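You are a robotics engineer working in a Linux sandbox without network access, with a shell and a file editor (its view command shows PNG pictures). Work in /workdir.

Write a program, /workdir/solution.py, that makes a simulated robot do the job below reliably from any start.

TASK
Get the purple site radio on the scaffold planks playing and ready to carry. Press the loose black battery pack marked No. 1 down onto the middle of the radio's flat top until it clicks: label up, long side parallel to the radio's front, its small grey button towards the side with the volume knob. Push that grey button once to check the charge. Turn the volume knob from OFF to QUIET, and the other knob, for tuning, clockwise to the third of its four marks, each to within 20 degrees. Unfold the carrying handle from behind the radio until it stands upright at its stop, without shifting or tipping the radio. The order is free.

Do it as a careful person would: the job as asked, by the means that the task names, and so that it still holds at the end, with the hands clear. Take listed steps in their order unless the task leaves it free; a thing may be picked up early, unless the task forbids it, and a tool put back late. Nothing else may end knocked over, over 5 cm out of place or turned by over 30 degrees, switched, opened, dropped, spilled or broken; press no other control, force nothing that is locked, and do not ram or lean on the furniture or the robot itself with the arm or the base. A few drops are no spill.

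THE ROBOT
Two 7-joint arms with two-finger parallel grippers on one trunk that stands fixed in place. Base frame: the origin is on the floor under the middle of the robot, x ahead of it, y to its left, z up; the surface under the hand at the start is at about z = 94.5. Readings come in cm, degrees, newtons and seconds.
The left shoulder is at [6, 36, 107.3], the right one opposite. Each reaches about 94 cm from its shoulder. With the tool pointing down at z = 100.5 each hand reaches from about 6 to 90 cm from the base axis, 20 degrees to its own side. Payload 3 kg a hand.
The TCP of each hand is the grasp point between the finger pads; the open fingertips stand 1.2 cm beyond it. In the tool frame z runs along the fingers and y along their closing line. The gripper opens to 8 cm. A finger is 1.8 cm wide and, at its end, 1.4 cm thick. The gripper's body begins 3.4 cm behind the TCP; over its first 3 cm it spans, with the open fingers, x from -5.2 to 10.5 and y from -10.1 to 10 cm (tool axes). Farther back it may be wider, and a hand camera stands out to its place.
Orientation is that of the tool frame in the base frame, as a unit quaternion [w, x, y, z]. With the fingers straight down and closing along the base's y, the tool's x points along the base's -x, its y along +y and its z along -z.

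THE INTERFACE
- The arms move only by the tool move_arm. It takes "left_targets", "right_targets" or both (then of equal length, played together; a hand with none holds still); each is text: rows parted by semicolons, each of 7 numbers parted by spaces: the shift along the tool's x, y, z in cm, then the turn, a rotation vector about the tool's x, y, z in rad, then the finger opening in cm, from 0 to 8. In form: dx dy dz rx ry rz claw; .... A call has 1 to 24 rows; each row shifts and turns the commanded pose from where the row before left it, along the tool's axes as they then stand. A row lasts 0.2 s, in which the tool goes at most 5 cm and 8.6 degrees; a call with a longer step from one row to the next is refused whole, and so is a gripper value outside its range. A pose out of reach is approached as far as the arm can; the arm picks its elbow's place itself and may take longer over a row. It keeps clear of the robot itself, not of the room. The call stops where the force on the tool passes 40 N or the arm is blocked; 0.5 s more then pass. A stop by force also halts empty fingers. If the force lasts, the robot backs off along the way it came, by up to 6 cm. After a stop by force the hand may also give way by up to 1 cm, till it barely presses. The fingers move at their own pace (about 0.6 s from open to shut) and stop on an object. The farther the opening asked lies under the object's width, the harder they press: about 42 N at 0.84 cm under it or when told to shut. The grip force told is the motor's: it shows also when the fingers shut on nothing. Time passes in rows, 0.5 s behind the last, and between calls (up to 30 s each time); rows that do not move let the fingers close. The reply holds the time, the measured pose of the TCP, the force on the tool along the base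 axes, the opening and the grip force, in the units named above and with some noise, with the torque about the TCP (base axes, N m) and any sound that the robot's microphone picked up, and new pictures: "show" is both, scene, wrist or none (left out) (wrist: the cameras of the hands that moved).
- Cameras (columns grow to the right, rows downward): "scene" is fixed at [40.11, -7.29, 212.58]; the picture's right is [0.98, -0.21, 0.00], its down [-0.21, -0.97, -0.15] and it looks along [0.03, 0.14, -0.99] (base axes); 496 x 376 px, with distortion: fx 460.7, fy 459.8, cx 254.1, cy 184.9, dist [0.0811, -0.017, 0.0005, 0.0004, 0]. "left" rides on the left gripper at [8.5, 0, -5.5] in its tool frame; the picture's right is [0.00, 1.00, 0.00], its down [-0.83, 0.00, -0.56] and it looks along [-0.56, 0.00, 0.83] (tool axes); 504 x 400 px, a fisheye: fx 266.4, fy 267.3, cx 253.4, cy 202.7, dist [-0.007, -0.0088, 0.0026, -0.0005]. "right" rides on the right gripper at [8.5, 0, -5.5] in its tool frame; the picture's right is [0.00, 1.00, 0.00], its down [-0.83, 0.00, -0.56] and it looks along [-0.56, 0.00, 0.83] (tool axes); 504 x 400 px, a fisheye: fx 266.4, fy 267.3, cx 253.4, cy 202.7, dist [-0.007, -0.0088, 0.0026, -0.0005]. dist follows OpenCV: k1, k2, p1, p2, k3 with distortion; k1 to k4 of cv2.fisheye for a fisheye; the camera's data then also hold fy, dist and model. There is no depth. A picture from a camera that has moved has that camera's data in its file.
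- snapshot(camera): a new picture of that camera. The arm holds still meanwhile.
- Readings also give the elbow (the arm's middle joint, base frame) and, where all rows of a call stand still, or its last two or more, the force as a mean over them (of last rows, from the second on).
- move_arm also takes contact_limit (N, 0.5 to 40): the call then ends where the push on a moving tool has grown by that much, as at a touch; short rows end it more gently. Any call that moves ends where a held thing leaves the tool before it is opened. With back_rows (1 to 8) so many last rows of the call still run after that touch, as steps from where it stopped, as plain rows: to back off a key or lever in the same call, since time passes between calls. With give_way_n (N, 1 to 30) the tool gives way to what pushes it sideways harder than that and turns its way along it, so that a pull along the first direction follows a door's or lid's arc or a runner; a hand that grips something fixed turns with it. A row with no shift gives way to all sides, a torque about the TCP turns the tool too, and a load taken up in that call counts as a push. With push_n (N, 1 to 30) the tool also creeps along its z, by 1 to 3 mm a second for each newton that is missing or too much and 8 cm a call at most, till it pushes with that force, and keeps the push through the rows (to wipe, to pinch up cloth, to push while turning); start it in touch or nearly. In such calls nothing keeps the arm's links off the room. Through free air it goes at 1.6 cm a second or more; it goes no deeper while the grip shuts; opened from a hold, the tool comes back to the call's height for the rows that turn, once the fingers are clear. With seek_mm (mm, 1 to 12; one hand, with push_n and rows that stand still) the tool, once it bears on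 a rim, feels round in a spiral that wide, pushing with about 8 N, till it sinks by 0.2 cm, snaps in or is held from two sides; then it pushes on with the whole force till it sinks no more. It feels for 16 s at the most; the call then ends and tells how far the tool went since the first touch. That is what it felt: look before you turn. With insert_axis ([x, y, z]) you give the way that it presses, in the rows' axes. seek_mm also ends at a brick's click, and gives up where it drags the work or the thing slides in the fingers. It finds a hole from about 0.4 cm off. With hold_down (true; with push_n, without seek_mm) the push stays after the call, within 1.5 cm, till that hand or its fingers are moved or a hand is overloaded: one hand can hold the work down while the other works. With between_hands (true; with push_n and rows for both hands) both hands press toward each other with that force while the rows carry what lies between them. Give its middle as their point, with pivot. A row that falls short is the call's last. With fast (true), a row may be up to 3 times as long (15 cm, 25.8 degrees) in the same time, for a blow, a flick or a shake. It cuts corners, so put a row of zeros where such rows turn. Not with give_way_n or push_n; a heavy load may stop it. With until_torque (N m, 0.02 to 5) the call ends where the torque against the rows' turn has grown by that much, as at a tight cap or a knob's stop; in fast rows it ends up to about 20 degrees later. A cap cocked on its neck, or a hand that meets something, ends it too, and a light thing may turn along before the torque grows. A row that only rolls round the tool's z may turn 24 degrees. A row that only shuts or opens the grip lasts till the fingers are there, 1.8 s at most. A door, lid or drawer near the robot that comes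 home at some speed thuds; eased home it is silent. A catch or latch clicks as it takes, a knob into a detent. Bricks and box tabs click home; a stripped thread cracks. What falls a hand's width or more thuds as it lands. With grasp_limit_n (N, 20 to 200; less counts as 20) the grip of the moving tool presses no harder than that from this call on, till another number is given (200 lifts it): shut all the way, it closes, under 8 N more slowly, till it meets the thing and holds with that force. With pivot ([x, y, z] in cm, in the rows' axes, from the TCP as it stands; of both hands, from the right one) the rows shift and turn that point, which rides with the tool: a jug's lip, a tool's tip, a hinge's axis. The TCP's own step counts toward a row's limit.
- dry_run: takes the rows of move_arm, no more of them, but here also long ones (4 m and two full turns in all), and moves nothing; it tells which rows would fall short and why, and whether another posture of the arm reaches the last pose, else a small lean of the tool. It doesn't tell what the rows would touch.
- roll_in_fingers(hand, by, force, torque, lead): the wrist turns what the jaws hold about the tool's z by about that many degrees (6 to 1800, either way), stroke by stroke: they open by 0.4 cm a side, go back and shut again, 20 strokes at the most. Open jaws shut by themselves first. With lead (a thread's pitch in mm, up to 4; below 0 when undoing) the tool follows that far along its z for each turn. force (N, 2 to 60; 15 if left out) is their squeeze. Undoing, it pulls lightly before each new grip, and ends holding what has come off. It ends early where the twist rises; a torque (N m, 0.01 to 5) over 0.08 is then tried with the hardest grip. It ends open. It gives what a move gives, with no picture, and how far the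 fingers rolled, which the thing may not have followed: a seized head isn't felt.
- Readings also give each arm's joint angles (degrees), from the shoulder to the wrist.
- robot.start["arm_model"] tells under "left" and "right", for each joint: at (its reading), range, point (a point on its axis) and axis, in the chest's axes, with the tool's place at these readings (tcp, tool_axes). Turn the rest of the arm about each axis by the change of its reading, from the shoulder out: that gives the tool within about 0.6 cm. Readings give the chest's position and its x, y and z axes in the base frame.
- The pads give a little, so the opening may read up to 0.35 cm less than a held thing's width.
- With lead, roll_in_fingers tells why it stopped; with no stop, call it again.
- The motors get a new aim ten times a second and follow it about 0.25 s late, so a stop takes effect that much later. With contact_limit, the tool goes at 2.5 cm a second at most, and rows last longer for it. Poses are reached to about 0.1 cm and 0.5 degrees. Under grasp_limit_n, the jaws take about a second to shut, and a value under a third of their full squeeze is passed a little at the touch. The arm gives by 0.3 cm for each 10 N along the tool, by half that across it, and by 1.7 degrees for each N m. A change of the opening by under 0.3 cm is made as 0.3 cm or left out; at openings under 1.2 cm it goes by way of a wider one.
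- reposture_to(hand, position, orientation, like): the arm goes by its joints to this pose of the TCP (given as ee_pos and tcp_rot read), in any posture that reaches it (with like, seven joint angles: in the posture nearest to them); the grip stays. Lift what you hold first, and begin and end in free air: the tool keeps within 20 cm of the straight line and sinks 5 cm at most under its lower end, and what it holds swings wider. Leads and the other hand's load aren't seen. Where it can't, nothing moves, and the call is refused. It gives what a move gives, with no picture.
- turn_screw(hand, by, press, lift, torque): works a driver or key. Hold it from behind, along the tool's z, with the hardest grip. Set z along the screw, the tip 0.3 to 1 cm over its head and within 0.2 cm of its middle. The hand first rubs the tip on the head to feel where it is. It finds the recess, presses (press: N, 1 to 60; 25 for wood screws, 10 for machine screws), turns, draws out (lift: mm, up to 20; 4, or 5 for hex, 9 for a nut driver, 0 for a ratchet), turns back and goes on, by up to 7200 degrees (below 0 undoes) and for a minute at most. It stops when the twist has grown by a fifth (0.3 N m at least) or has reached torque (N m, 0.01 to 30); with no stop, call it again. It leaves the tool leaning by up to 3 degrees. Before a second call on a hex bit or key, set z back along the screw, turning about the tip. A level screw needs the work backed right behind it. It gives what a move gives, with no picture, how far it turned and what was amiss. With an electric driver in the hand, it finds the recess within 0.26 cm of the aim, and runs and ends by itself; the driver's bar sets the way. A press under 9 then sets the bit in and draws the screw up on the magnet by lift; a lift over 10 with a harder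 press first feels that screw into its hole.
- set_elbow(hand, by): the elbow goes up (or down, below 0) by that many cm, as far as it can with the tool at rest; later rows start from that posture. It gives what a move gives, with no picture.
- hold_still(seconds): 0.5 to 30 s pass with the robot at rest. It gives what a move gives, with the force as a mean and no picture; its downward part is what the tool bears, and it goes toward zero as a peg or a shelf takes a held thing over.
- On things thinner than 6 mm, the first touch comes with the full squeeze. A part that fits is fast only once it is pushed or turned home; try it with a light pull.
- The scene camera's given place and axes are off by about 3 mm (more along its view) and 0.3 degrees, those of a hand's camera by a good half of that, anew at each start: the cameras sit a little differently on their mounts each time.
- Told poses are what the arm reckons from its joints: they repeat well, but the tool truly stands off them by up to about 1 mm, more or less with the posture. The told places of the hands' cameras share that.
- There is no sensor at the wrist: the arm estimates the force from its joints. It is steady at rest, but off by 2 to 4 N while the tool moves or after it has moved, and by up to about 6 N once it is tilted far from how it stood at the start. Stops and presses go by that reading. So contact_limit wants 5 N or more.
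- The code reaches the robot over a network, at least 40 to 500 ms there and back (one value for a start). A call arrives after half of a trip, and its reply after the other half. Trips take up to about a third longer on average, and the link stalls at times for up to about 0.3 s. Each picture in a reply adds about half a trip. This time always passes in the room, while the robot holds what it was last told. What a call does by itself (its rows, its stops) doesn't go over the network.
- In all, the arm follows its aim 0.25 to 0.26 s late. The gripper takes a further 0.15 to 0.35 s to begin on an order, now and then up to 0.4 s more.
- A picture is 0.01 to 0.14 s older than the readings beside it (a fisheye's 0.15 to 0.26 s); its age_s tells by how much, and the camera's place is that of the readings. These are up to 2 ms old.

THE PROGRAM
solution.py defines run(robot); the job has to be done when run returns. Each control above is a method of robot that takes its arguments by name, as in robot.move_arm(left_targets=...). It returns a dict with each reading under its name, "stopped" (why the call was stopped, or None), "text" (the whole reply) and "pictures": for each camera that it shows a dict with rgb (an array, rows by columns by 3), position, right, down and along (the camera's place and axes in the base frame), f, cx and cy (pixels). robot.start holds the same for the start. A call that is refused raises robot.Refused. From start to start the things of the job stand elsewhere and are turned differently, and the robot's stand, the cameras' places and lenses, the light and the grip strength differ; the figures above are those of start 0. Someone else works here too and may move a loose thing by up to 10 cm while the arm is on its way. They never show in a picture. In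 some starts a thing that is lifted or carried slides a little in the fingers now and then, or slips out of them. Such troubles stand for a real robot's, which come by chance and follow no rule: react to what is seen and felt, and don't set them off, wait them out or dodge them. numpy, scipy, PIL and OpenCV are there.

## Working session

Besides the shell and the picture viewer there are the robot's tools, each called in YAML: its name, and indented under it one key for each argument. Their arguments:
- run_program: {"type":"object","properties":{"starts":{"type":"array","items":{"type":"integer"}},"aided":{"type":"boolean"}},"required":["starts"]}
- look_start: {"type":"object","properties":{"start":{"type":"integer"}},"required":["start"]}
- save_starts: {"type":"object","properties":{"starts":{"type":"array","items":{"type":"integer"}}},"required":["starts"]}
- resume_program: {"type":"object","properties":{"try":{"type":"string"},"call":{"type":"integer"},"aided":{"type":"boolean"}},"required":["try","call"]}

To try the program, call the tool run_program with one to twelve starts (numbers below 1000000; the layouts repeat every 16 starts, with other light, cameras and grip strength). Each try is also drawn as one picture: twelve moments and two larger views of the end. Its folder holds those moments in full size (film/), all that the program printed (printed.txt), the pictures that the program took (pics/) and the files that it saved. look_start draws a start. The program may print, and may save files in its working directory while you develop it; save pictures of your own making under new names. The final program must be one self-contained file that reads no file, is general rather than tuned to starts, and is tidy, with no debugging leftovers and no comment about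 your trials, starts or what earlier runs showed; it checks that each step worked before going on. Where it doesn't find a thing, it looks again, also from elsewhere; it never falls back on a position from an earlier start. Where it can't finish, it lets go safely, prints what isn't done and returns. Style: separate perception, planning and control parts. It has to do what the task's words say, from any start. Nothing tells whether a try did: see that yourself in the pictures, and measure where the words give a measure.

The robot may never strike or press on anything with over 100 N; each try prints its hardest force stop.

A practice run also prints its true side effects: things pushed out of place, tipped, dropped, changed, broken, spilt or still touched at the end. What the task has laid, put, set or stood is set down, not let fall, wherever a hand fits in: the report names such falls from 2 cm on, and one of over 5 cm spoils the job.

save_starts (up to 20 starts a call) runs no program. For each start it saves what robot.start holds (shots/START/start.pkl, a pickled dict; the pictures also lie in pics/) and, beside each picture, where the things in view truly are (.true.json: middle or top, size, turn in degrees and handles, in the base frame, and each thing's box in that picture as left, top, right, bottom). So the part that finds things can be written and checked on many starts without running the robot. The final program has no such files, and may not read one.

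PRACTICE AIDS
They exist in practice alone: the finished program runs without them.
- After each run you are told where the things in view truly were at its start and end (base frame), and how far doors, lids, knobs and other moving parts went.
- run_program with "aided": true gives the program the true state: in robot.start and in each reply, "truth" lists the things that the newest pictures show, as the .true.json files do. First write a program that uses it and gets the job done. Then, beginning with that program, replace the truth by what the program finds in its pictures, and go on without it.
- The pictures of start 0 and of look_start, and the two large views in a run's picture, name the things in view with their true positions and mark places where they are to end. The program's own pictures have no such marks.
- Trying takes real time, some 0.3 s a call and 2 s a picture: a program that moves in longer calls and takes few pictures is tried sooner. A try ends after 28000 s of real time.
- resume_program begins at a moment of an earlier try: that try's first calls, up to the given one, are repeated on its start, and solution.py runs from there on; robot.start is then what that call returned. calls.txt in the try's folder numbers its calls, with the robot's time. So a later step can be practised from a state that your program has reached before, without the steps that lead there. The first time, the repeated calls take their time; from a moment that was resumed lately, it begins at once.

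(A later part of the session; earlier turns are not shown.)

```bash
cd /workdir; cat dev/d/40_job.py dev/d/90_dev.py
```

```text
class Job:
    """The steps of the job; each looks first and checks what it did."""

    def __init__(self, robot):
        self.robot = robot
        readings = dict(robot.start)
        self.left, self.right = Arm(robot, "left", readings), Arm(robot, "right", readings)
        self.tracker = Tracker()
        self.radio = None
        self.clear_z = CLEAR_Z

    def attempt(self, step, tries):
        """Try a step until it works, with the hands withdrawn after each try; gives the last trouble or None."""
        for _ in range(tries):
            try:
                step()
                trouble = None
            except (Trouble, self.robot.Refused) as error:
                trouble = error
            self.withdraw()
            if trouble is None:
                break
        return trouble

    def withdraw(self):
        for arm in (self.left, self.right):
            if arm.pose.pos[2] < self.clear_z - 1 and arm.pose.distance(arm.home) > 1:
                if arm.claw == 0:
                    arm.grip(8 if arm.width > 3 else 3)
                arm.move(arm.pose.backed(3), pace=1)
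            arm.park(self.clear_z)

    # ---------------------------------------------------------------------------------------- looking

    def look(self, camera):
        self.robot.hold_still(seconds=0.5)
        picture = Picture(camera, self.robot.snapshot(camera=camera)["pictures"][camera])
        self.tracker.correct(picture)
        return picture

    def look_from(self, arm, pose):
        arm.claw = 8.0
        arm.travel(arm.leaned_to_reach(pose), pose.pos[2])
        return self.look(arm.hand)

    def search_pictures(self):
        """Pictures of the work area: the scene camera's, then the hands' from one spot after the other."""
        yield self.look("scene")
        for x, y in SEARCH_SPOTS:
            arm, other = (self.left, self.right) if y >= 0 else (self.right, self.left)
            other.park(self.clear_z)
            yield self.look_from(arm, Pose([x, y, ABOVE_HANDLE_Z], pointing_down(0)))

    def survey_radio(self):
        """Find the radio and measure its place in two views from above."""
        for picture in self.search_pictures():
            rough = spot_radio(picture, WORK_AREA, 40)
            if rough:
                self.right.park(self.clear_z)
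                for second_view, heading in enumerate((0, -90)):
                    view = top_view(rough, heading)
                    close = self.look_from(self.left, view.at_height(self.clear_z))
                    rough = spot_radio(close, rough.pos, 12)
                    self.radio = rough and self.tracker.locate(close, "radio", rough, second_view)
                    if not self.radio:
                        break
                else:
                    return
        raise Trouble("the radio was not found")

    def see_pack(self, arm, view, near, second_view=False):
        """The pack's pose from a view over `near`, or None."""
        picture = self.look_from(arm, view)
        score, rough = spot_pack(picture, near.pos, 12)
        if score < 0.6:
            return None
        pack = self.tracker.locate(picture, "pack", rough, second_view)
        if pack and lies_on_top(pack):
            self.radio = self.tracker.follow(picture, "radio") or self.radio
        return pack

    def find_pack(self):
        """The pack's pose, on the planks or on the radio, and the arm that has come over it."""
        for picture in self.search_pictures():
            guesses = [spot_pack(picture, WORK_AREA, 45), spot_pack(picture, self.radio @ (PACK_HEIGHT * UP), 9)]
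            for score, rough in sorted(guesses, key=lambda guess: -guess[0]):
                if score < 0.55:
                    break
                on_left = lies_on_top(rough) or rough.pos[1] > self.radio.pos[1] + 5
                arm, other = (self.left, self.right) if on_left else (self.right, self.left)
                other.park(self.clear_z)
                headings = (0,) if lies_on_top(rough) else (-90 * arm.side, 0)
                for second_view, heading in enumerate(headings):
                    view = Pose(rough.pos, pointing_down(heading)).at_height(CLEAR_Z)
                    rough = rough and self.see_pack(arm, view, rough, second_view)
                if rough:
                    return rough, arm
        raise Trouble("the pack was not found lying label up")

    # ----------------------------------------------------------------------------------- the battery

    def fit_pack(self):
        self.survey_radio()
        pack, arm = self.find_pack()
        if not lies_on_top(pack):
            self.lift_onto_radio(arm, pack)
            arm.park()
            pack, arm = self.find_pack()
        if not lies_on_top(pack):
            raise Trouble("the pack did not stay on the radio")
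        self.seat(pack)

    def look_closer(self, arm, above, pack):
        """Come down to `above` and see the pack from there."""
        arm.travel(above.at_height(max(arm.pose.pos[2], above.pos[2])), height=0)
        arm.go(above, pace=2)
        pack = self.see_pack(arm, above, pack)
        if not pack:
            raise Trouble("the pack is no longer where it was seen")
        return pack

    def lift_onto_radio(self, arm, pack):
        """Take the pack off the planks and set it down on the radio's top."""
        for _ in range(6):
            grasp = plan_pick(self.radio, pack)
            if grasp:
                seen = self.look_closer(arm, grasp.raised(9), pack)
                grasp = plan_pick(self.radio, seen)
                if grasp and seen.distance(pack) < 1.5:
                    return self.carry(arm, grasp, plan_put(self.radio, arm))
                pack = seen
            else:
                pack = self.drag_free(arm, pack)
            arm.go(arm.pose.at_height(CLEAR_Z - 6))
        raise Trouble("the pack lies too near the radio to be taken")

    def drag_free(self, arm, pack):
        """Draw the pack away from the radio with the fingertips on its top; gives its new pose."""
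        seen = self.look_closer(arm, plan_drag(self.radio, pack)[0].raised(6), pack)
        if seen.distance(pack) > 1.5:
            return seen
        touch, arm.claw, shift = plan_drag(self.radio, seen)
        arm.go(touch.raised(0.6), pace=1, contact_limit=10)
        if arm.touch_down(1.2):
            arm.stay(4, push_n=15)
            arm.move(arm.pose.shifted(shift), pace=0.4, push_n=15)
        return self.look_closer(arm, arm.pose.raised(7), seen.shifted(shift))

    def take(self, arm, grasp):
        arm.go(grasp.raised(4), within=0.1)
        if arm.move(grasp, pace=0.3, contact_limit=8):
            raise Trouble("the fingers met something on their way round the pack")
        arm.grip(0, grasp_limit_n=200)
        self.check_hold(arm)

    @staticmethod
    def check_hold(arm):
        if abs(arm.width - PACK_WIDTH) > 0.5:
            raise Trouble("the pack is not in the fingers")

    @staticmethod
    def set_down(arm):
        """Lower the pack until it stands flat, and let go."""
        if arm.touch_down(4.5):
            arm.stay(4, push_n=12)
            arm.ease()
        arm.grip(8)

    def carry(self, arm, grasp, put):
        self.take(arm, grasp)
        height = next((z for z in put.pos[2] + np.arange(6, 3.5, -0.5) if arm.reaches(put.at_height(z))), put.pos[2] + 3.5)
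        try:
            arm.go(arm.pose.raised(3), pace=1)
            arm.travel(put.raised(3), height, pace=3)
        except Trouble:
            self.check_hold(arm)
            arm.move(grasp.at_height(arm.pose.pos[2]), grasp.raised(3), pace=2, contact_limit=15)
            self.set_down(arm)
            raise
        self.set_down(arm)
        arm.go(arm.pose.backed(4.5), pace=1)
        arm.go(arm.pose.shifted([-8, 12 * arm.side, 2]))

    def seat(self, pack):
        """Move the pack that lies on the radio's top onto its seat and press until it snaps in."""
        arm = self.left
        view = arm.leaned_to_reach(pack_grasp(pack, pack.yaw).at_height(CLEAR_Z))
        pack = self.look_closer(arm, view, pack)
        self.take(arm, pack_grasp(pack, pack.yaw))
        seated = self.radio @ SEAT @ pack.inverse() @ arm.pose
        arm.heard = ""
        try:
            arm.travel(seated.raised(2), seated.pos[2] + 2, pace=1, turn_pace=6)
            for options in ({}, {"seek_mm": 8}):
                arm.go(seated.raised(0.8), within=0.1, pace=0.5)
                arm.heard = ""
                arm.touch_down(1.8)
                self.check_hold(arm)
                arm.stay(15, push_n=30, **options)
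                if "snap" in arm.heard:
                    break
        except Trouble:
            self.check_hold(arm)
            self.set_down(arm)
            raise
        arm.ease()
        arm.grip(8)
        arm.go(arm.pose.raised(4), pace=1)
        if "snap" not in arm.heard:
            raise Trouble("the pack did not click in")
        self.see_seated_pack()

    def see_seated_pack(self):
        seat = self.radio @ SEAT
        pack = self.see_pack(self.left, pack_grasp(seat, seat.yaw).raised(9), seat)
        if not pack or not is_on_seat(self.radio, pack):
            raise Trouble("the pack is not seen on its seat")
        return pack

    def check_charge(self):
        """Push the pack's button once."""
        arm = self.left
        self.survey_radio()
        pack = self.see_seated_pack()
        arm.grip(0, grasp_limit_n=20)
        touch = Pose(pack @ BUTTON + FINGERTIP * UP, pointing_down(pack.yaw))
        arm.go(touch.raised(0.6), within=0.1, pace=2)
        arm.heard = ""
        for limit in (9, 18):
            if "click" not in arm.heard:
                arm.touch_down(1.4, limit)
        arm.go(touch.raised(5), pace=1)
        if not lamps_lit(self.look(arm.hand), pack) and "click" not in arm.heard:
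            raise Trouble("the gauge did not light")

    # ------------------------------------------------------------------------------------- the knobs

    def set_knobs(self):
        """Turn both knobs to their marks with the arm that has room before the radio, and see that it plays."""
        self.survey_radio()
        self.left.park(self.clear_z)
        arm = self.right if self.radio.pos[1] > 0 else self.left
        ready = Pose([30, 20 * arm.side, CLEAR_Z], pointing_down(180))
        arm.claw = 3.0
        arm.travel(ready)
        front = knob_pose(self.radio, 0, 7)
        arm.go(front.at_height(RADIO_TOP_Z + 7))
        try:
            picture = self.see_front(arm)
            for name, (y, first_mark, mark) in KNOBS.items():
                for turns_left in (2, 1, 0):
                    angle = pointer_angle(picture, self.radio, y)
                    if angle is not None and abs(angle - mark) < 10:
                        break
                    if angle is None or not turns_left:
                        raise Trouble(f"the {name} knob is not seen at its mark")
                    self.turn_knob(arm, y, max(angle, first_mark), mark)
                    picture = self.see_front(arm)
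            if not display_lit(picture, self.radio):
                raise Trouble("the radio's display stays dark")
        finally:
            if arm.claw == 0:
                arm.grip(3.0)
                arm.move(arm.pose.backed(3.5), pace=1)
            arm.move(Pose(arm.pose.pos, front.rot).at_height(RADIO_TOP_Z + 7), ready)

    def see_front(self, arm):
        arm.go(knob_pose(self.radio, 0, 7), pace=3)
        picture = self.look(arm.hand)
        radio = self.tracker.follow(picture, "radio")
        if not radio:
            raise Trouble("the radio's front is not where it was expected")
        self.radio = radio
        return picture

    def turn_knob(self, arm, y, start, end):
        arm.go(knob_pose(self.radio, y, 5.3, start))
        arm.go(knob_pose(self.radio, y, 4, start), within=0.1)
        if arm.move(knob_pose(self.radio, y, 2, start), pace=0.3, contact_limit=8):
            arm.move(arm.pose.backed(2), pace=1)
            raise Trouble("the fingers met something on their way round the knob")
        arm.grip(0, grasp_limit_n=20)
        if 0.5 < arm.width < 1.5:
            arm.move(knob_pose(self.radio, y, 2, end), turn_pace=6)
        arm.grip(3.0)
        arm.go(arm.pose.backed(3.3), pace=1)

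    # ------------------------------------------------------------------------------------ the handle

    def raise_handle(self):
        """Lift the handle with one finger behind its side arm until it meets its stop."""
        arm = self.left
        self.survey_radio()
        beside = handle_pose(self.radio, 0, 1.2, 5)
        arm.travel(Pose(beside.pos + [-8, 6, 10], pointing_down(self.radio.yaw - 180, -15)), self.clear_z)
        arm.go(beside, pace=3)
        self.clear_z = ABOVE_HANDLE_Z
        try:
            for sweeps_left in (2, 1, 0):
                angle = handle_angle(self.look(arm.hand), self.radio)
                if angle is not None and angle > 87:
                    break
                if angle is None or not sweeps_left:
                    raise Trouble("the handle is not seen upright")
                self.sweep_handle(arm, max(angle, 0))
        finally:
            arm.move(Pose(arm.pose.backed(4).pos, turn("x", -35) @ pointing_down(180)).at_height(ABOVE_HANDLE_Z))
            arm.move(arm.pose.shifted([-10, 10, 0]))

    def sweep_handle(self, arm, start):
        arm.go(handle_pose(self.radio, start, 1.2, 5), pace=2)
        arm.go(handle_pose(self.radio, start, 1.2), pace=1, contact_limit=8)
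        angles = np.linspace(start, 88, 10)
        stopped = arm.move(*(handle_pose(self.radio, angle) for angle in angles), pace=0.5, contact_limit=14)
        if not stopped:
            back, pushes = self.radio.rot[:, 0], []
            for angle in np.arange(89, 96):
                arm.move(handle_pose(self.radio, angle), pace=0.15)
                arm.stay(3)
                pushes.append(arm.force @ back)
                if pushes[-1] > min(pushes) + 3.5:
                    break
        here = arm.pose.shifted(self.radio.rot @ [1.2, 0, -0.3])
        arm.go(here, here.shifted(6 * self.radio.rot[:, 1]), pace=1)


def run(robot):
    job = Job(robot)
    steps = (("the battery pack is not fitted", job.fit_pack, 6),
             ("the charge is not checked", job.check_charge, 2),
             ("the radio is not set and playing", job.set_knobs, 3),
             ("the handle is not raised", job.raise_handle, 3))
    left_to_do = {what: "not reached" for what, _, _ in steps}
    try:
        job.withdraw()
        for what, step, tries in steps:
            left_to_do[what] = job.attempt(step, tries)
    except (Trouble, robot.Refused) as error:
        print(f"Stopped: {error}")
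    for what, why in left_to_do.items():
        if why:
            print(f"Not done: {what}: {why}")


# ---- dev wrapper
import pickle, traceback
np.set_printoptions(precision=2, suppress=True, linewidth=200)
def LOGT(*a): print(*a, file=open('log.txt', 'a'))
class Proxy:
    def __init__(s, r): s.r = r; s.start = r.start; s.Refused = r.Refused; s.n = 0; s.calls = 0; s.T = {}
    def __getattr__(s, name):
        def call(**k):
            s.calls += 1
            try: rep = getattr(s.r, name)(**k)
            except s.Refused as e: LOGT('REFUSED', name, e); raise
            if name == 'snapshot':
                c = k['camera']; f = sys._getframe(2).f_code.co_name
                if f == 'look_from': f = sys._getframe(3).f_code.co_name
                pickle.dump({'pic': rep['pictures'][c], 'truth': rep.get('truth')}, open(f'{s.n:02d}_{f.replace("_","")}_{c}.pkl', 'wb'))
                s.T = {t['name']: t for t in rep.get('truth') or [] if not (t['name'] == 'battery pack' and t['centre'][1] > 34)}
                LOGT(f'#{s.calls} snap', s.n, c, f, ' '.join(f"{t['name'].split()[-2][:4]}:{t['centre'] if 'yaw' in t else ''}{t.get('yaw',t.get('now'))}/{t.get('tilt','')}" for t in s.T.values() if 'radio' in t['name'] or 'batt' in t['name'])); s.n += 1
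            elif name != 'hold_still':
                h = k.get('hand') or ('left' if 'left_targets' in k else 'right'); known = ('time_s', 'left_', 'right_', 'chest', 'left joints', 'right joints', 'stopped')
                extra = [l[:170] for l in rep['text'].split('\n') if not l.startswith(known) and not l.startswith('stops so far')]
                opt = {a: b for a, b in k.items() if 'targets' not in a} if name == 'move_arm' else name
                LOGT(f'#{s.calls}', h[0], k.get(h + '_targets', '').count(';') + 1, opt or '', '>', rep['time_s'], rep[h + '_ee_pos'], 'F', rep[h + '_force'], 'w', rep[h + '_grip_width'], 'q', [round(v) for v in rep[h + '_joint angles']], (rep['stopped'] or '')[:80].replace('the force on the tool changed by as', 'CONTACT'), extra or '')
            return rep
        return call
import sys
def show(v):
    if isinstance(v, Pose): return f'<{v.pos} {v.yaw:.1f}>'
    if isinstance(v, tuple): return ' '.join(show(x) for x in v)
    return f'{v:.2f}' if isinstance(v, (float, np.floating)) else str(v)
def logged(f):
    def g(*a, **k):
        r = f(*a, **k); LOGT('   ', f.__name__, show(r)); return r
    return g
for _n in ('spot_pack', 'spot_radio', 'pointer_angle', 'handle_angle', 'lamps_lit', 'display_lit', 'plan_put'):
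    globals()[_n] = logged(globals()[_n])
Tracker.locate = logged(Tracker.locate); Tracker.follow = logged(Tracker.follow)
def _ti(self, *a): LOGT('TROUBLE', *a); Exception.__init__(self, *a)
Trouble.__init__ = _ti
_run = run
def run(robot):
    if 'arm_model' not in robot.start:
        robot.start['arm_model'] = {h: {'point': [[6, 36 * s, 0]]} for h, s in (('left', 1), ('right', -1))}
    _run(Proxy(robot))
```

```bash
cd /workdir; cat runs/024_start104/log.txt | cut -c1-260; ls runs/024_start104 runs/024_start104/film; cat runs/024_start104/printed.txt
```

```text
#1 l 10  > 2.6 [23.93, 42.0, 140.01] F [0.3, -2.6, 1.7] w 8.02 q [31, -55, -14, 108, -14, 125, 14]  
#2 r 8  > 5.1 [23.97, -42.0, 140.01] F [0.8, -1.2, 0.5] w 8.02 q [4, -51, -7, 109, -7, 121, -4]  
#3 r 1 reposture_to > 7.0 [23.98, -42.04, 139.99] F [0.0, -1.0, 0.1] w 8.02 q [39, -56, -16, 107, -17, 127, 20]  
#5 snap 0 scene search_pictures site:[46.9, -3.8, 108.3]-88.0/0 gaug:-0.0/ volu:0.0/ tuni:0.0/ carr:-0.0/
    spot_radio <[ 48.36  -3.15 120.7 ] 3.0>
#6 l 14  > 12.1 [49.66, -3.01, 134.09] F [0.8, -1.2, -0.6] w 8.02 q [37, 13, 6, 61, -1, 106, 46]  
#8 snap 1 left survey_radio site:[46.9, -3.8, 108.3]-88.0/0 gaug:-0.0/ volu:0.0/ tuni:0.0/ carr:-0.0/ batt:[48.0, -28.0, 97.4]0.0/0
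    spot_radio <[ 48.    -3.97 120.7 ] 3.0>
    locate <[ 48.15  -3.7  120.71] 2.3>
#9 l 14  > 17.0 [48.05, -4.0, 134.25] F [1.1, -0.8, -0.7] w 8.02 q [32, 12, 14, 62, -3, 106, -42]  
#11 snap 2 left survey_radio site:[46.9, -3.8, 108.3]-88.0/0 gaug:-0.0/ volu:0.0/ tuni:0.0/ carr:-0.0/ batt:[48.0, -28.0, 97.4]0.0/0
    spot_radio <[ 48.4   -3.95 120.7 ] 3.0>
    locate <[ 48.17  -3.78 120.71] 2.3>
#13 snap 3 scene search_pictures site:[46.9, -3.8, 108.3]-88.0/0 gaug:-0.0/ volu:0.0/ tuni:0.0/ carr:-0.0/ batt:[48.0, -28.0, 97.4]0.0/0
    spot_pack 0.78 <[ 48.5 -27.6 100.3] 0.0>
    spot_pack 0.69 <[ 45.4   -9.42 126.51] 134.0>
#14 l 14  > 23.9 [23.81, 41.95, 139.96] F [0.0, -0.7, 1.2] w 8.02 q [8, -52, -8, 109, -8, 122, -2]  
#15 l 1 reposture_to > 25.6 [23.98, 42.03, 139.96] F [0.9, -0.7, 0.5] w 8.02 q [39, -56, -16, 108, -17, 127, 20]  
#16 r 14  > 29.2 [48.5, -27.62, 134.11] F [-0.2, -0.5, 0.8] w 8.02 q [84, -34, -47, 96, -25, 107, -55]  
#18 snap 4 right see_pack site:[46.9, -3.8, 108.3]-88.0/0 gaug:-0.0/ volu:0.0/ tuni:0.0/ carr:-0.0/ batt:[48.0, -28.0, 97.4]0.0/0
    spot_pack 0.88 <[ 48.1 -28.  100.3] 0.0>
    locate <[ 48.05 -28.1  100.33] 0.6>
#19 r 14  > 34.1 [48.07, -28.01, 134.24] F [0.5, 0.3, 1.0] w 8.02 q [62, -25, -36, 98, -15, 103, 25]  
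#21 snap 5 right see_pack site:[46.9, -3.8, 108.3]-88.0/0 gaug:-0.0/ volu:0.0/ tuni:0.0/ carr:-0.0/ batt:[48.0, -28.0, 97.4]0.0/0
    spot_pack 0.84 <[ 47.9  -28.1  100.33] 0.0>
    locate <[ 47.94 -28.04 100.34] 0.6>
#22 r 14  > 39.1 [47.96, -28.1, 134.18] F [0.5, 0.1, 0.5] w 8.02 q [87, -45, -48, 101, -21, 101, -54]  
#23 r 14  > 42.6 [47.85, -28.02, 107.86] F [1.4, -0.6, 1.4] w 8.02 q [79, -55, -63, 139, -35, 70, -53]  
#24 r 3  > 43.9 [47.93, -28.04, 107.71] F [1.4, -0.7, 1.0] w 8.02 q [79, -55, -63, 140, -36, 69, -53]  
#26 snap 6 right see_pack site:[46.9, -3.8, 108.3]-88.0/0 gaug:-0.0/ volu:0.0/ tuni:0.0/ carr:-0.0/ batt:[48.0, -28.0, 97.4]0.0/0
    spot_pack 0.86 <[ 47.94 -28.04 100.34] -2.0>
    locate <[ 47.96 -28.07 100.33] 0.2>
#27 r 6 {'contact_limit': 10} > 48.1 [47.96, -28.1, 102.28] F [0.7, 0.5, 1.2] w 6.92 q [80, -54, -70, 144, -41, 62, -52]  
#28 r 11 {'contact_limit': 6} > 50.4 [48.0, -28.12, 101.76] F [0.5, 0.6, 1.2] w 6.92 q [80, -54, -71, 144, -41, 61, -52] stopped in row 8 (right hand): CONTACT much as was a 
#29 r 4 {'push_n': 15} > 52.0 [48.0, -28.11, 101.76] F [0.5, -2.8, 12.0] w 6.88 q [80, -53, -71, 144, -41, 61, -52]  
#30 r 5 {'push_n': 15} > 53.7 [48.06, -29.4, 101.79] F [2.1, 10.0, 17.9] w 6.88 q [79, -54, -71, 144, -41, 62, -54]  
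#31 r 4  > 55.1 [47.92, -29.63, 108.0] F [1.8, 1.0, -0.2] w 6.92 q [77, -56, -63, 139, -36, 70, -54]  
#32 r 1  > 56.0 [48.07, -29.39, 108.82] F [1.8, 1.2, 0.4] w 6.92 q [77, -55, -62, 138, -35, 71, -54]  
#33 r 3  > 58.0 [48.07, -29.42, 108.81] F [1.8, 1.0, 0.6] w 8.02 q [77, -55, -62, 139, -35, 70, -54]  
#35 snap 7 right see_pack site:[46.9, -3.8, 108.3]-88.0/0 gaug:-0.0/ volu:0.0/ tuni:0.0/ carr:-0.0/ batt:[48.0, -29.2, 97.4]0.0/0
    spot_pack 0.86 <[ 48.03 -29.11 100.33] -2.0>
    locate <[ 47.98 -29.25 100.33] 0.3>
#36 r 5  > 61.1 [48.15, -29.44, 128.2] F [0.9, -1.3, 0.3] w 8.02 q [82, -50, -49, 112, -24, 94, -54]  
#37 r 14  > 64.6 [47.94, -29.27, 128.17] F [0.5, -0.9, 1.1] w 8.02 q [54, -35, -30, 118, -22, 85, 27]  
#38 r 11  > 67.5 [48.03, -29.28, 107.65] F [0.6, -0.3, 1.4] w 8.02 q [51, -34, -39, 146, -29, 55, 31]  
#39 r 3  > 68.8 [48.03, -29.26, 107.65] F [0.2, -0.5, 1.2] w 8.02 q [51, -34, -39, 146, -29, 55, 31]  
#41 snap 8 right see_pack site:[46.9, -3.8, 108.3]-88.0/0 gaug:-0.0/ volu:0.0/ tuni:0.0/ carr:-0.0/ batt:[48.0, -29.2, 97.4]0.0/0
    spot_pack 0.65 <[ 48.43 -29.1  100.33] 0.0>
    locate <[ 48.58 -29.15 100.29] 0.1>
    plan_put <[ 46.67  -8.85 124.81] -177.7>
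#42 r 2  > 71.3 [48.55, -29.13, 102.54] F [0.0, -1.6, 0.6] w 8.02 q [52, -28, -42, 150, -29, 46, 31]  
#43 r 14 {'contact_limit': 8} > 74.8 [48.53, -29.05, 98.6] F [0.9, -1.6, 0.2] w 8.02 q [53, -23, -46, 153, -30, 37, 31]  
#44 r 1 {'grasp_limit_n': 200} > 76.8 [48.5, -29.07, 98.61] F [-2.0, -1.3, 1.1] w 7.18 q [53, -23, -46, 153, -30, 37, 32]  
#45 r 4  > 78.2 [48.5, -29.15, 101.58] F [0.2, -1.0, -5.7] w 7.18 q [52, -27, -43, 151, -30, 43, 31]  
#46 r 18  > 82.0 [47.51, -17.84, 130.84] F [0.8, -0.1, 1.0] w 0.0 q [59, -26, -25, 109, -16, 86, 34] stopped in row 14 (right hand): the held thing left the tool; the commanded pose ['heard: click, thud']
TROUBLE the right hand did not get where it was sent (stopped in row 14 (right hand): the held thing left the tool; the commanded pose is now the measured one)
TROUBLE the pack is not in the fingers
#47 r 1  > 83.3 [47.5, -17.82, 130.84] F [0.9, 0.1, 1.0] w 3.0 q [59, -26, -25, 109, -16, 86, 34]  
#48 r 4  > 84.8 [46.94, -17.86, 133.79] F [0.6, -0.9, 1.4] w 3.0 q [59, -25, -24, 104, -16, 90, 34]  
#49 r 10  > 87.6 [24.04, -41.98, 140.02] F [0.7, 0.2, 0.2] w 3.0 q [49, -59, -18, 107, -19, 129, 27]  
#51 snap 9 scene search_pictures site:[46.9, -3.8, 108.3]-88.0/0 gaug:-0.0/ volu:0.0/ tuni:0.0/ carr:-0.0/
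    spot_radio <[ 48.36  -3.15 120.7 ] 3.0>
#52 l 14  > 92.8 [49.64, -3.05, 134.24] F [-1.0, -1.0, -0.7] w 8.02 q [43, 13, -2, 60, 1, 106, 44]  
#54 snap 10 left survey_radio site:[46.9, -3.8, 108.3]-88.0/0 gaug:-0.0/ volu:0.0/ tuni:0.0/ carr:-0.0/ batt:[47.5, -21.5, 97.4]-2.0/0
    spot_radio <[ 48.4   -3.95 120.7 ] 3.0>
    locate <[ 48.18  -3.76 120.72] 2.1>
#55 l 14  > 97.7 [48.43, -4.02, 134.25] F [0.8, -1.7, 0.1] w 8.02 q [38, 12, 7, 62, -2, 106, -43]  
#57 snap 11 left survey_radio site:[46.9, -3.8, 108.3]-88.0/0 gaug:-0.0/ volu:0.0/ tuni:0.0/ carr:-0.0/ batt:[47.5, -21.5, 97.4]-2.0/0
    spot_radio <[ 48.4   -3.95 120.7 ] 3.0>
    locate <[ 48.17  -3.77 120.72] 2.1>
#59 snap 12 scene search_pictures site:[46.9, -3.8, 108.3]-88.0/0 gaug:-0.0/ volu:0.0/ tuni:0.0/ carr:-0.0/ batt:[47.5, -21.5, 97.4]-2.0/0
    spot_pack 0.67 <[ 57.29 -13.14 100.3 ] 140.0>
    spot_pack 0.68 <[ 42.72  -6.38 126.52] -50.0>
#60 l 13  > 104.2 [42.73, -6.4, 134.24] F [1.3, -1.2, -0.3] w 8.02 q [45, 7, 5, 69, -1, 104, 50]  
#62 snap 13 left see_pack site:[46.9, -3.8, 108.3]-88.0/0 gaug:-0.0/ volu:0.0/ tuni:0.0/ carr:-0.0/ batt:[47.5, -21.5, 97.4]-2.0/0
    spot_pack 0.52 <[ 47.02   4.85 126.52] 176.0>
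#63 l 14  > 109.2 [23.94, 42.01, 140.08] F [1.6, -2.2, -0.2] w 8.02 q [42, -57, -16, 107, -17, 128, 22]  
#64 r 14  > 113.5 [57.36, -13.24, 134.04] F [1.0, -0.4, 1.2] w 8.02 q [82, 18, -74, 68, 17, 106, -77]  
#66 snap 14 right see_pack site:[46.9, -3.8, 108.3]-88.0/0 gaug:-0.0/ volu:0.0/ tuni:0.0/ carr:-0.0/ batt:[47.5, -21.5, 97.4]-2.0/0
    spot_pack 0.88 <[ 47.39 -21.55 100.3 ] -2.0>
    locate <[ 47.44 -21.51 100.32] -1.7>
#67 r 14  > 118.4 [47.39, -21.54, 134.18] F [0.2, -0.5, 0.9] w 8.02 q [119, 37, -130, 95, 29, 108, -7]  
#69 snap 15 right see_pack site:[46.9, -3.8, 108.3]-88.0/0 gaug:-0.0/ volu:0.0/ tuni:0.0/ carr:-0.0/ batt:[47.5, -21.5, 97.4]-2.0/0
    spot_pack 0.85 <[ 47.44 -21.51 100.32] -2.0>
    locate <[ 47.4  -21.5  100.33] -1.9>
#70 r 14  > 123.4 [47.51, -22.64, 134.2] F [1.2, 0.1, 0.9] w 8.02 q [132, 29, -140, 99, 34, 106, -96]  
#71 r 14  > 126.9 [47.45, -22.66, 107.62] F [0.8, 0.0, 0.3] w 8.02 q [134, 35, -128, 138, 44, 73, -110]  
#72 r 3  > 128.2 [47.45, -22.66, 107.75] F [0.5, -0.3, -0.3] w 8.02 q [134, 35, -128, 138, 45, 73, -110]  
#74 snap 16 right see_pack site:[46.9, -3.8, 108.3]-88.0/0 gaug:-0.0/ volu:0.0/ tuni:0.0/ carr:-0.0/ batt:[47.5, -21.5, 97.4]-2.0/0
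    spot_pack 0.85 <[ 47.4  -21.6  100.33] -4.0>
    locate <[ 47.37 -21.58 100.28] -1.9>
#75 r 6 {'contact_limit': 10} > 132.4 [47.74, -22.66, 103.73] F [0.6, 0.4, 0.9] w 6.8 q [133, 32, -124, 142, 46, 65, -111] stopped in row 6 (right hand): the arm was blocked (forearm on something outside ['the right forearm leant on something, up to 41 N', 'ha
TROUBLE the right hand did not get where it was sent (stopped in row 6 (right hand): the arm was blocked (forearm on something outside); the commanded pose is now the measured one)
#76 r 3  > 133.7 [47.71, -23.46, 106.53] F [1.3, 0.5, 1.0] w 6.8 q [133, 35, -128, 140, 45, 70, -111]  ['the right forearm leant on something, up to 14 N', 'hardest press of base, trunk or arm so far: 41 N']
#77 r 20  > 138.3 [24.05, -41.96, 139.99] F [-0.2, -0.9, 0.1] w 6.8 q [103, 57, -164, 107, 17, 127, -57]  ['hardest press of base, trunk or arm so far: 41 N']
#78 r 1 reposture_to > 143.7 [24.01, -42.01, 139.98] F [0.8, -0.7, 0.5] w 6.8 q [38, -56, -16, 107, -16, 127, 19]  ['hardest press of base, trunk or arm so far: 41 N']
#80 snap 17 scene search_pictures site:[46.9, -3.8, 108.3]-88.0/0 gaug:-0.0/ volu:0.0/ tuni:0.0/ carr:-0.0/
    spot_radio <[ 48.36  -3.15 120.7 ] 3.0>
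#81 l 14  > 148.9 [49.62, -3.05, 134.19] F [-0.6, -0.7, 1.4] w 8.02 q [46, 13, -5, 60, 1, 107, 44]  ['hardest press of base, trunk or arm so far: 41 N']
#83 snap 18 left survey_radio site:[46.9, -3.8, 108.3]-88.0/0 gaug:-0.0/ volu:0.0/ tuni:0.0/ carr:-0.0/ batt:[47.5, -21.5, 97.4]-2.0/0
    spot_radio <[ 48.4   -3.95 120.7 ] 3.0>
    locate <[ 48.11  -3.74 120.72] 2.1>
#84 l 14  > 153.8 [48.37, -4.01, 134.24] F [0.4, -1.0, 0.3] w 8.02 q [41, 12, 3, 62, -1, 106, -43]  ['hardest press of base, trunk or arm so far: 41 N']
#86 snap 19 left survey_radio site:[46.9, -3.8, 108.3]-88.0/0 gaug:-0.0/ volu:0.0/ tuni:0.0/ carr:-0.0/ batt:[47.5, -21.5, 97.4]-2.0/0
    spot_radio <[ 48.4   -3.95 120.7 ] 3.0>
    locate <[ 48.13  -3.77 120.71] 2.2>
#88 snap 20 scene search_pictures site:[46.9, -3.8, 108.3]-88.0/0 gaug:-0.0/ volu:0.0/ tuni:0.0/ carr:-0.0/ batt:[47.5, -21.5, 97.4]-2.0/0
    spot_pack 0.66 <[ 57.57 -13.19 100.3 ] 140.0>
    spot_pack 0.67 <[ 42.57  -6.09 126.51] -50.0>
#89 l 13  > 160.2 [42.58, -6.07, 134.23] F [-0.1, -1.4, 1.5] w 8.02 q [47, 6, 2, 70, 0, 104, 49]  ['hardest press of base, trunk or arm so far: 41 N']
#91 snap 21 left see_pack site:[46.9, -3.8, 108.3]-88.0/0 gaug:-0.0/ volu:0.0/ tuni:0.0/ carr:-0.0/ batt:[47.5, -21.5, 97.4]-2.0/0
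    spot_pack 0.50 <[ 46.78   5.   126.51] 178.0>
#92 l 14  > 165.3 [23.92, 42.04, 139.99] F [0.5, -2.8, 0.1] w 8.02 q [44, -58, -17, 107, -18, 128, 23]  ['hardest press of base, trunk or arm so far: 41 N']
#93 r 14  > 169.3 [57.55, -13.11, 134.37] F [0.1, -0.1, 0.8] w 8.02 q [67, 11, -51, 68, 9, 105, -72]  ['hardest press of base, trunk or arm so far: 41 N']
#95 snap 22 right see_pack site:[46.9, -3.8, 108.3]-88.0/0 gaug:-0.0/ volu:0.0/ tuni:0.0/ carr:-0.0/ batt:[47.5, -21.5, 97.4]-2.0/0
    spot_pack 0.89 <[ 47.43 -21.49 100.3 ] -2.0>
    locate <[ 47.42 -21.52 100.33] -1.8>
#96 r 14  > 174.4 [47.35, -21.57, 134.26] F [0.7, -0.4, 0.8] w 8.02 q [67, -22, -35, 96, -13, 102, 31]  ['hardest press of base, trunk or arm so far: 41 N']
#98 snap 23 right see_pack site:[46.9, -3.8, 108.3]-88.0/0 gaug:-0.0/ volu:0.0/ tuni:0.0/ carr:-0.0/ batt:[47.5, -21.5, 97.4]-2.0/0
    spot_pack 0.85 <[ 47.42 -21.52 100.33] 0.0>
    locate <[ 47.41 -21.49 100.33] -1.8>
#99 r 14  > 179.3 [47.54, -22.69, 134.2] F [0.9, -0.6, 0.4] w 8.02 q [91, -42, -48, 101, -19, 98, -49]  ['hardest press of base, trunk or arm so far: 41 N']
#100 r 14  > 182.7 [47.46, -22.65, 107.68] F [0.8, 0.1, 0.8] w 8.02 q [84, -50, -62, 140, -34, 65, -48]  ['hardest press of base, trunk or arm so far: 41 N']
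#101 r 3  > 184.1 [47.43, -22.74, 107.82] F [0.5, 0.3, 0.6] w 8.02 q [84, -50, -62, 140, -34, 65, -48]  ['hardest press of base, trunk or arm so far: 41 N']
#103 snap 24 right see_pack site:[46.9, -3.8, 108.3]-88.0/0 gaug:-0.0/ volu:0.0/ tuni:0.0/ carr:-0.0/ batt:[47.5, -21.5, 97.4]-2.0/0
    spot_pack 0.86 <[ 47.43 -21.44 100.33] -4.0>
    locate <[ 47.39 -21.55 100.35] -1.8>
#104 r 6 {'contact_limit': 10} > 188.4 [47.42, -22.73, 102.32] F [0.1, 0.6, -0.8] w 6.8 q [85, -49, -69, 144, -37, 57, -49]  ['hardest press of base, trunk or arm so far: 41 N']
#105 r 11 {'contact_limit': 6} > 190.5 [47.43, -22.76, 101.77] F [0.4, 0.5, -0.2] w 6.8 q [86, -48, -70, 144, -37, 56, -49] stopped in row 7 (right hand): CONTACT much as was a ['hardest press of base, trunk or arm so far: 41 N']
#106 r 4 {'push_n': 15} > 191.9 [47.45, -22.72, 101.77] F [-2.2, -6.4, 14.8] w 6.8 q [86, -48, -70, 144, -37, 56, -49]  ['hardest press of base, trunk or arm so far: 41 N']
#107 r 21 {'push_n': 15} > 196.8 [47.75, -30.78, 100.7] F [0.9, -2.4, 1.5] w 6.8 q [76, -52, -71, 145, -39, 60, -58]  ['hardest press of base, trunk or arm so far: 41 N']
#108 r 4  > 198.3 [47.7, -30.72, 107.72] F [1.1, -0.8, 1.2] w 6.8 q [74, -54, -62, 140, -34, 69, -57]  ['hardest press of base, trunk or arm so far: 41 N']
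#109 r 1  > 199.2 [47.82, -30.72, 107.72] F [1.0, -0.6, 1.3] w 6.8 q [74, -54, -62, 140, -34, 69, -58]  ['hardest press of base, trunk or arm so far: 41 N']
#110 r 3  > 200.6 [47.79, -30.88, 107.71] F [1.0, -0.6, 1.4] w 8.02 q [74, -54, -62, 140, -34, 69, -58]  ['hardest press of base, trunk or arm so far: 41 N']
#112 snap 25 right see_pack site:[46.9, -3.8, 108.3]-88.0/0 gaug:-0.0/ volu:0.0/ tuni:0.0/ carr:-0.0/ batt:[47.7, -28.1, 98.1]3.0/90
    spot_pack 0.43 <[ 37.91 -26.37 100.35] -46.0>
TROUBLE the pack is no longer where it was seen
#113 r 4  > 203.6 [47.76, -31.61, 110.57] F [1.3, -0.3, 0.8] w 8.02 q [73, -54, -59, 137, -32, 73, -58]  ['hardest press of base, trunk or arm so far: 41 N']
#114 r 19  > 208.0 [24.06, -42.09, 140.01] F [0.9, -0.7, -0.9] w 8.02 q [32, -55, -15, 108, -15, 125, 15]  ['hardest press of base, trunk or arm so far: 41 N']
#116 snap 26 scene search_pictures site:[46.9, -3.8, 108.3]-88.0/0 gaug:-0.0/ volu:0.0/ tuni:0.0/ carr:-0.0/
    spot_radio <[ 48.36  -3.15 120.7 ] 3.0>
#117 l 14  > 213.2 [49.66, -3.11, 134.19] F [-0.1, -0.9, -0.8] w 8.02 q [48, 13, -7, 61, 2, 106, 44]  ['hardest press of base, trunk or arm so far: 41 N']
#119 snap 27 left survey_radio site:[46.9, -3.8, 108.3]-88.0/0 gaug:-0.0/ volu:0.0/ tuni:0.0/ carr:-0.0/ batt:[47.7, -28.1, 98.1]3.0/90
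    spot_radio <[ 48.42  -4.35 120.7 ] 3.0>
    locate <[ 48.1   -3.81 120.73] 2.4>
#120 l 14  > 218.1 [48.44, -4.32, 134.26] F [0.3, 0.6, 0.5] w 8.02 q [42, 14, 2, 60, 0, 107, -43]  ['hardest press of base, trunk or arm so far: 41 N']
#122 snap 28 left survey_radio site:[46.9, -3.8, 108.3]-88.0/0 gaug:-0.0/ volu:0.0/ tuni:0.0/ carr:-0.0/ batt:[47.7, -28.1, 98.1]3.0/90
    spot_radio <[ 48.4   -3.95 120.7 ] 3.0>
    locate <[ 48.14  -3.81 120.71] 2.3>
#124 snap 29 scene search_pictures site:[46.9, -3.8, 108.3]-88.0/0 gaug:-0.0/ volu:0.0/ tuni:0.0/ carr:-0.0/ batt:[47.7, -28.1, 98.1]3.0/90
    spot_pack 0.65 <[ 58.01 -14.08 100.3 ] 140.0>
    spot_pack 0.68 <[ 42.8   -6.79 126.51] -50.0>
#125 l 13  > 224.5 [42.83, -6.84, 134.12] F [0.3, -1.9, -0.6] w 8.02 q [49, 7, 0, 69, 0, 104, 50]  ['hardest press of base, trunk or arm so far: 41 N']
#127 snap 30 left see_pack site:[46.9, -3.8, 108.3]-88.0/0 gaug:-0.0/ volu:0.0/ tuni:0.0/ carr:-0.0/ batt:[47.7, -28.1, 98.1]3.0/90
    spot_pack 0.53 <[ 46.8    4.71 126.51] 176.0>
#128 l 14  > 229.7 [24.23, 42.17, 140.12] F [0.9, -3.6, -0.3] w 8.02 q [47, -58, -18, 106, -19, 129, 25]  ['hardest press of base, trunk or arm so far: 41 N']
#129 r 14  > 233.3 [58.0, -14.1, 134.06] F [-0.5, 0.4, 0.3] w 8.02 q [58, 10, -41, 68, 6, 104, -72]  ['hardest press of base, trunk or arm so far: 41 N']
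#131 snap 31 right see_pack site:[46.9, -3.8, 108.3]-88.0/0 volu:0.0/ tuni:0.0/ carr:-0.0/ batt:[47.7, -28.1, 98.1]3.0/90
    spot_pack 0.56 <[ 57.51 -13.34 100.3 ] 96.0>
runs/024_start104:
00_searchpictures_scene.pkl
01_surveyradio_left.pkl
02_surveyradio_left.pkl
03_searchpictures_scene.pkl
04_seepack_right.pkl
05_seepack_right.pkl
06_seepack_right.pkl
07_seepack_right.pkl
08_seepack_right.pkl
09_searchpictures_scene.pkl
10_surveyradio_left.pkl
11_surveyradio_left.pkl
12_searchpictures_scene.pkl
13_seepack_left.pkl
14_seepack_right.pkl
15_seepack_right.pkl
16_seepack_right.pkl
17_searchpictures_scene.pkl
18_surveyradio_left.pkl
19_surveyradio_left.pkl
20_searchpictures_scene.pkl
21_seepack_left.pkl
22_seepack_right.pkl
23_seepack_right.pkl
24_seepack_right.pkl
25_seepack_right.pkl
26_searchpictures_scene.pkl
27_surveyradio_left.pkl
28_surveyradio_left.pkl
29_searchpictures_scene.pkl
30_seepack_left.pkl
31_seepack_right.pkl
calls.txt
film
film.png
log.txt
pics
printed.txt
solution.py

runs/024_start104/film:
00_0s.png
01_13s.png
02_34s.png
03_54s.png
04_77s.png
05_89s.png
06_109s.png
07_134s.png
08_157s.png
09_184s.png
10_221s.png
11_235s.png
Traceback (most recent call last):
  File "solution.py", line 993, in run
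    _run(Proxy(robot))
    ~~~~^^^^^^^^^^^^^^
  File "solution.py", line 943, in run
    left_to_do[what] = job.attempt(step, tries)
                       ~~~~~~~~~~~^^^^^^^^^^^^^
  File "solution.py", line 622, in attempt
    step()
    ~~~~^^
  File "solution.py", line 710, in fit_pack
    pack, arm = self.find_pack()
                ~~~~~~~~~~~~~~^^
  File "solution.py", line 700, in find_pack
    view = Pose(rough.pos, pointing_down(heading)).at_height(CLEAR_Z)
                ^^^^^^^^^
AttributeError: 'NoneType' object has no attribute 'pos'
```

```bash
cd /workdir; cat runs/024_start106/log.txt | cut -c1-200 | grep -n -E "TROUBLE|REFUS|reach|lean|snap|spot|locate|follow|pointer|handle_angle|lamps|display" | head -90; cat dev/show.py dev/l.sh
```

```text
4:#5 snap 0 scene search_pictures site:[51.6, 17.1, 108.3]-92.0/0 volu:0.0/ tuni:0.0/ carr:-0.0/
5:    spot_radio <[ 52.2  17.2 120.7] 0.0>
7:#8 snap 1 left survey_radio site:[51.6, 17.1, 108.3]-92.0/0 volu:0.0/ tuni:0.0/ carr:-0.0/ batt:[48.0, -3.0, 97.4]0.0/0
8:    spot_radio <[ 52.58  16.78 120.7 ] -3.0>
9:    locate <[ 52.87  17.06 120.73] -2.0>
11:#11 snap 2 left survey_radio site:[51.6, 17.1, 108.3]-92.0/0 volu:0.0/ tuni:0.0/ carr:-0.0/ batt:[48.0, -3.0, 97.4]0.0/0
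12:    spot_radio <[ 53.38  16.74 120.7 ] -3.0>
13:    locate <[ 52.89  16.94 120.72] -2.0>
14:#13 snap 3 scene search_pictures site:[51.6, 17.1, 108.3]-92.0/0 volu:0.0/ tuni:0.0/ carr:-0.0/ batt:[48.0, -3.0, 97.4]0.0/0
15:    spot_pack 0.80 <[ 47.9   -2.75 100.3 ] 0.0>
16:    spot_pack 0.69 <[ 43.55  11.46 126.52] -34.0>
20:#18 snap 4 right see_pack site:[51.6, 17.1, 108.3]-92.0/0 gaug:-0.0/ volu:0.0/ tuni:0.0/ carr:-0.0/ batt:[48.0, -3.0, 97.4]0.0/0
21:    spot_pack 0.86 <[ 48.15  -3.15 100.3 ] 0.0>
22:    locate <[ 48.1   -3.24 100.34] 0.1>
24:#21 snap 5 right see_pack site:[51.6, 17.1, 108.3]-92.0/0 gaug:-0.0/ volu:0.0/ tuni:0.0/ carr:-0.0/ batt:[48.0, -3.0, 97.4]0.0/0
25:    spot_pack 0.84 <[ 47.85  -3.09 100.34] 0.0>
26:    locate <[ 48.01  -3.01 100.36] -0.1>
30:#26 snap 6 right see_pack site:[51.6, 17.1, 108.3]-92.0/0 gaug:-0.0/ volu:0.0/ tuni:0.0/ carr:-0.0/ batt:[48.0, -3.0, 97.4]0.0/0
31:    spot_pack 0.86 <[ 48.02  -2.91 100.36] -2.0>
32:    locate <[ 47.99  -2.97 100.34] -0.0>
40:#35 snap 7 right see_pack site:[51.6, 17.1, 108.3]-92.0/0 gaug:-0.0/ volu:0.0/ tuni:0.0/ carr:-0.0/ batt:[47.8, -8.4, 97.4]0.0/0
41:    spot_pack 0.86 <[ 47.89  -8.27 100.34] -2.0>
42:    locate <[ 47.83  -8.34 100.33] 0.2>
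47:#41 snap 8 right see_pack site:[51.6, 17.1, 108.3]-92.0/0 gaug:-0.0/ volu:0.0/ tuni:0.0/ carr:-0.0/ batt:[47.8, -8.4, 97.4]0.0/0
48:    spot_pack 0.68 <[ 47.89  -8.45 100.33] 2.0>
49:    locate <[ 47.87  -8.38 100.29] 0.1>
55:TROUBLE the right hand did not get where it was sent (stopped in row 4 (right hand): the held thing left the tool; the commanded pose is now the measured one)
56:TROUBLE the pack is not in the fingers
60:#50 snap 9 scene search_pictures site:[51.6, 17.1, 108.3]-92.0/0 gaug:-0.0/ volu:0.0/ tuni:0.0/ carr:-0.0/
61:    spot_radio <[ 52.2  17.2 120.7] 0.0>
63:#53 snap 10 left survey_radio site:[51.6, 17.1, 108.3]-92.0/0 gaug:-0.0/ volu:0.0/ tuni:0.0/ carr:-0.0/ batt:[48.0, -5.9, 97.4]-1.0/0
64:    spot_radio <[ 52.56  16.38 120.7 ] -3.0>
65:    locate <[ 52.91  16.91 120.73] -1.8>
67:#56 snap 11 left survey_radio site:[51.6, 17.1, 108.3]-92.0/0 gaug:-0.0/ volu:0.0/ tuni:0.0/ carr:-0.0/ batt:[48.0, -5.9, 97.4]-1.0/0
68:    spot_radio <[ 53.38  16.74 120.7 ] -3.0>
69:    locate <[ 52.92  16.94 120.69] -1.8>
70:#58 snap 12 scene search_pictures site:[51.6, 17.1, 108.3]-92.0/0 gaug:-0.0/ volu:0.0/ tuni:0.0/ carr:-0.0/ batt:[48.0, -5.9, 97.4]-1.0/0
71:    spot_pack 0.80 <[ 48.    -5.65 100.3 ] 0.0>
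72:    spot_pack 0.70 <[ 43.61  10.98 126.49] -34.0>
76:#63 snap 13 right see_pack site:[51.6, 17.1, 108.3]-92.0/0 gaug:-0.0/ volu:0.0/ tuni:0.0/ carr:-0.0/ batt:[48.0, -5.9, 97.4]-1.0/0
77:    spot_pack 0.87 <[ 48.01  -5.8  100.3 ] -4.0>
78:    locate <[ 47.99  -5.9  100.34] -1.6>
80:#66 snap 14 right see_pack site:[51.6, 17.1, 108.3]-92.0/0 gaug:-0.0/ volu:0.0/ tuni:0.0/ carr:-0.0/ batt:[48.0, -5.9, 97.4]-1.0/0
81:    spot_pack 0.84 <[ 48.09  -5.9  100.34] -2.0>
82:    locate <[ 47.99  -5.91 100.36] -1.4>
86:#71 snap 15 right see_pack site:[51.6, 17.1, 108.3]-92.0/0 gaug:-0.0/ volu:0.0/ tuni:0.0/ carr:-0.0/ batt:[48.0, -5.9, 97.4]-1.0/0
87:    spot_pack 0.87 <[ 48.02  -5.76 100.36] -4.0>
88:    locate <[ 47.99  -5.86 100.33] -1.5>
97:#81 snap 16 right see_pack site:[51.6, 17.1, 108.3]-92.0/0 gaug:-0.0/ volu:0.0/ tuni:0.0/ carr:-0.0/ batt:[48.0, -8.0, 97.4]-1.0/0
98:    spot_pack 0.87 <[ 48.01  -7.91 100.33] -2.0>
99:    locate <[ 47.97  -7.97 100.32] -0.6>
104:#87 snap 17 right see_pack site:[51.6, 17.1, 108.3]-92.0/0 gaug:-0.0/ volu:0.0/ tuni:0.0/ carr:-0.0/ batt:[48.0, -8.0, 97.4]-1.0/0
105:    spot_pack 0.69 <[ 48.17  -7.97 100.32] 0.0>
106:    locate <[ 48.05  -8.   100.3 ] -0.7>
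122:#103 snap 18 scene search_pictures site:[51.6, 17.1, 108.3]-92.0/0 gaug:-0.0/ volu:0.0/ tuni:0.0/ carr:-0.0/ batt:[51.4, 11.9, 123.6]-2.0/0
123:    spot_pack 0.69 <[ 59.35  13.25 100.3 ] -2.0>
124:    spot_pack 0.80 <[ 51.28  12.19 126.49] -2.0>
126:#106 snap 19 left see_pack site:[51.6, 17.1, 108.3]-92.0/0 gaug:-0.0/ volu:0.0/ tuni:0.0/ carr:-0.0/ batt:[51.4, 11.9, 123.6]-2.0/0
127:    spot_pack 0.70 <[ 51.33  11.8  126.49] -2.0>
128:    locate <[ 51.32  11.75 126.5 ] -2.5>
129:    follow <[ 52.97  16.96 120.71] -2.0>
133:#111 snap 20 left see_pack site:[51.6, 17.1, 108.3]-92.0/0 gaug:-0.0/ volu:0.0/ tuni:0.0/ carr:-0.0/ batt:[51.4, 11.9, 123.6]-2.0/0
134:    spot_pack 0.71 <[ 51.37  11.76 126.5 ] -2.0>
135:    locate <[ 51.33  11.76 126.49] -2.4>
136:    follow <[ 52.97  16.96 120.72] -2.1>
143:#118 l 15 {'push_n': 30} > 199.5 [50.51, 17.16, 124.85] F [-4.0, 1.4, 24.8] w 7.2 q [50, -15, -24, 108, -6, 86, -64]  ['heard: snap']
152:#128 snap 21 left see_pack site:[51.6, 17.1, 108.3]-92.0/0 gaug:-0.0/ volu:0.0/ tuni:0.0/ carr:-0.0/ batt:[50.5, 17.2, 123.6]-92.0/0
153:    spot_pack 0.83 <[ 50.57  17.05 126.53] -92.0>
154:    locate <[ 50.59  17.16 126.55] -92.4>
155:    follow <[ 53.    16.93 120.69] -1.9>
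158:#132 snap 22 scene search_pictures site:[51.6, 17.1, 108.3]-92.0/0 gaug:-0.0/ volu:0.0/ tuni:0.0/ carr:-0.0/ batt:[50.5, 17.2, 123.6]-92.0/0
159:    spot_radio <[ 52.6  17.2 120.7] 0.0>
161:#135 snap 23 left survey_radio site:[51.6, 17.1, 108.3]-92.0/0 gaug:-0.0/ volu:0.0/ tuni:0.0/ carr:-0.0/ batt:[50.5, 17.2, 123.6]-92.0/0
162:    spot_radio <[ 52.56  16.4  120.7 ] -3.0>
163:    locate <[ 52.93  16.92 120.74] -2.0>
165:#138 snap 24 left survey_radio site:[51.6, 17.1, 108.3]-92.0/0 gaug:-0.0/ volu:0.0/ tuni:0.0/ carr:-0.0/ batt:[50.5, 17.2, 123.6]-92.0/0
166:    spot_radio <[ 53.38  16.76 120.7 ] -3.0>
167:    locate <[ 52.93  16.94 120.72] -1.9>
169:#141 snap 25 left see_pack site:[51.6, 17.1, 108.3]-92.0/0 gaug:-0.0/ volu:0.0/ tuni:0.0/ carr:-0.0/ batt:[50.5, 17.2, 123.6]-92.0/0
170:    spot_pack 0.83 <[ 50.52  17.02 126.52] -92.0>
171:    locate <[ 50.59  17.13 126.57] -92.4>
172:    follow <[ 52.98  16.92 120.69] -1.9>
177:#147 snap 26 left check_charge site:[51.6, 17.1, 108.3]-92.0/0 gaug:-0.0/ volu:0.0/ tuni:0.0/ carr:-0.0/ batt:[50.5, 17.2, 123.6]-92.0/0
178:    lamps_lit True
181:#151 snap 27 scene search_pictures site:[51.6, 17.1, 108.3]-92.0/0 gaug:-0.0/ volu:0.0/ tuni:0.0/ carr:-0.0/ batt:[50.5, 17.2, 123.6]-92.0/0
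182:    spot_radio <[ 52.6  17.2 120.7] 0.0>
184:#154 snap 28 left survey_radio site:[51.6, 17.1, 108.3]-92.0/0 gaug:-0.0/ volu:0.0/ tuni:0.0/ carr:-0.0/ batt:[50.5, 17.2, 123.6]-92.0/0
185:    spot_radio <[ 52.56  16.4  120.7 ] -3.0>
186:    locate <[ 52.88  16.93 120.72] -1.9>
188:#157 snap 29 left survey_radio site:[51.6, 17.1, 108.3]-92.0/0 gaug:-0.0/ volu:0.0/ tuni:0.0/ carr:-0.0/ batt:[50.5, 17.2, 123.6]-92.0/0
import sys,pickle
from cam import *
out,sc,cols,run=sys.argv[1],float(sys.argv[2]),int(sys.argv[3]),sys.argv[4]
ims=[gam(pickle.load(open(f'{run}/{n}.pkl','rb'))['pic']['rgb'],0.75) for n in sys.argv[5:]]
save(out,cv2.resize(tile(ims,cols),None,fx=sc,fy=sc,interpolation=cv2.INTER_CUBIC))
cat /workdir/runs/$1/log.txt | sed 's/ T \[[^]]*\]//; s/gaugbutt:-0.0\/ //; s/voluknob:0.0\/ tuniknob:0.0\/ //; s/carrhand:-0.0\/ //' | cut -c1-${2:-260}
```

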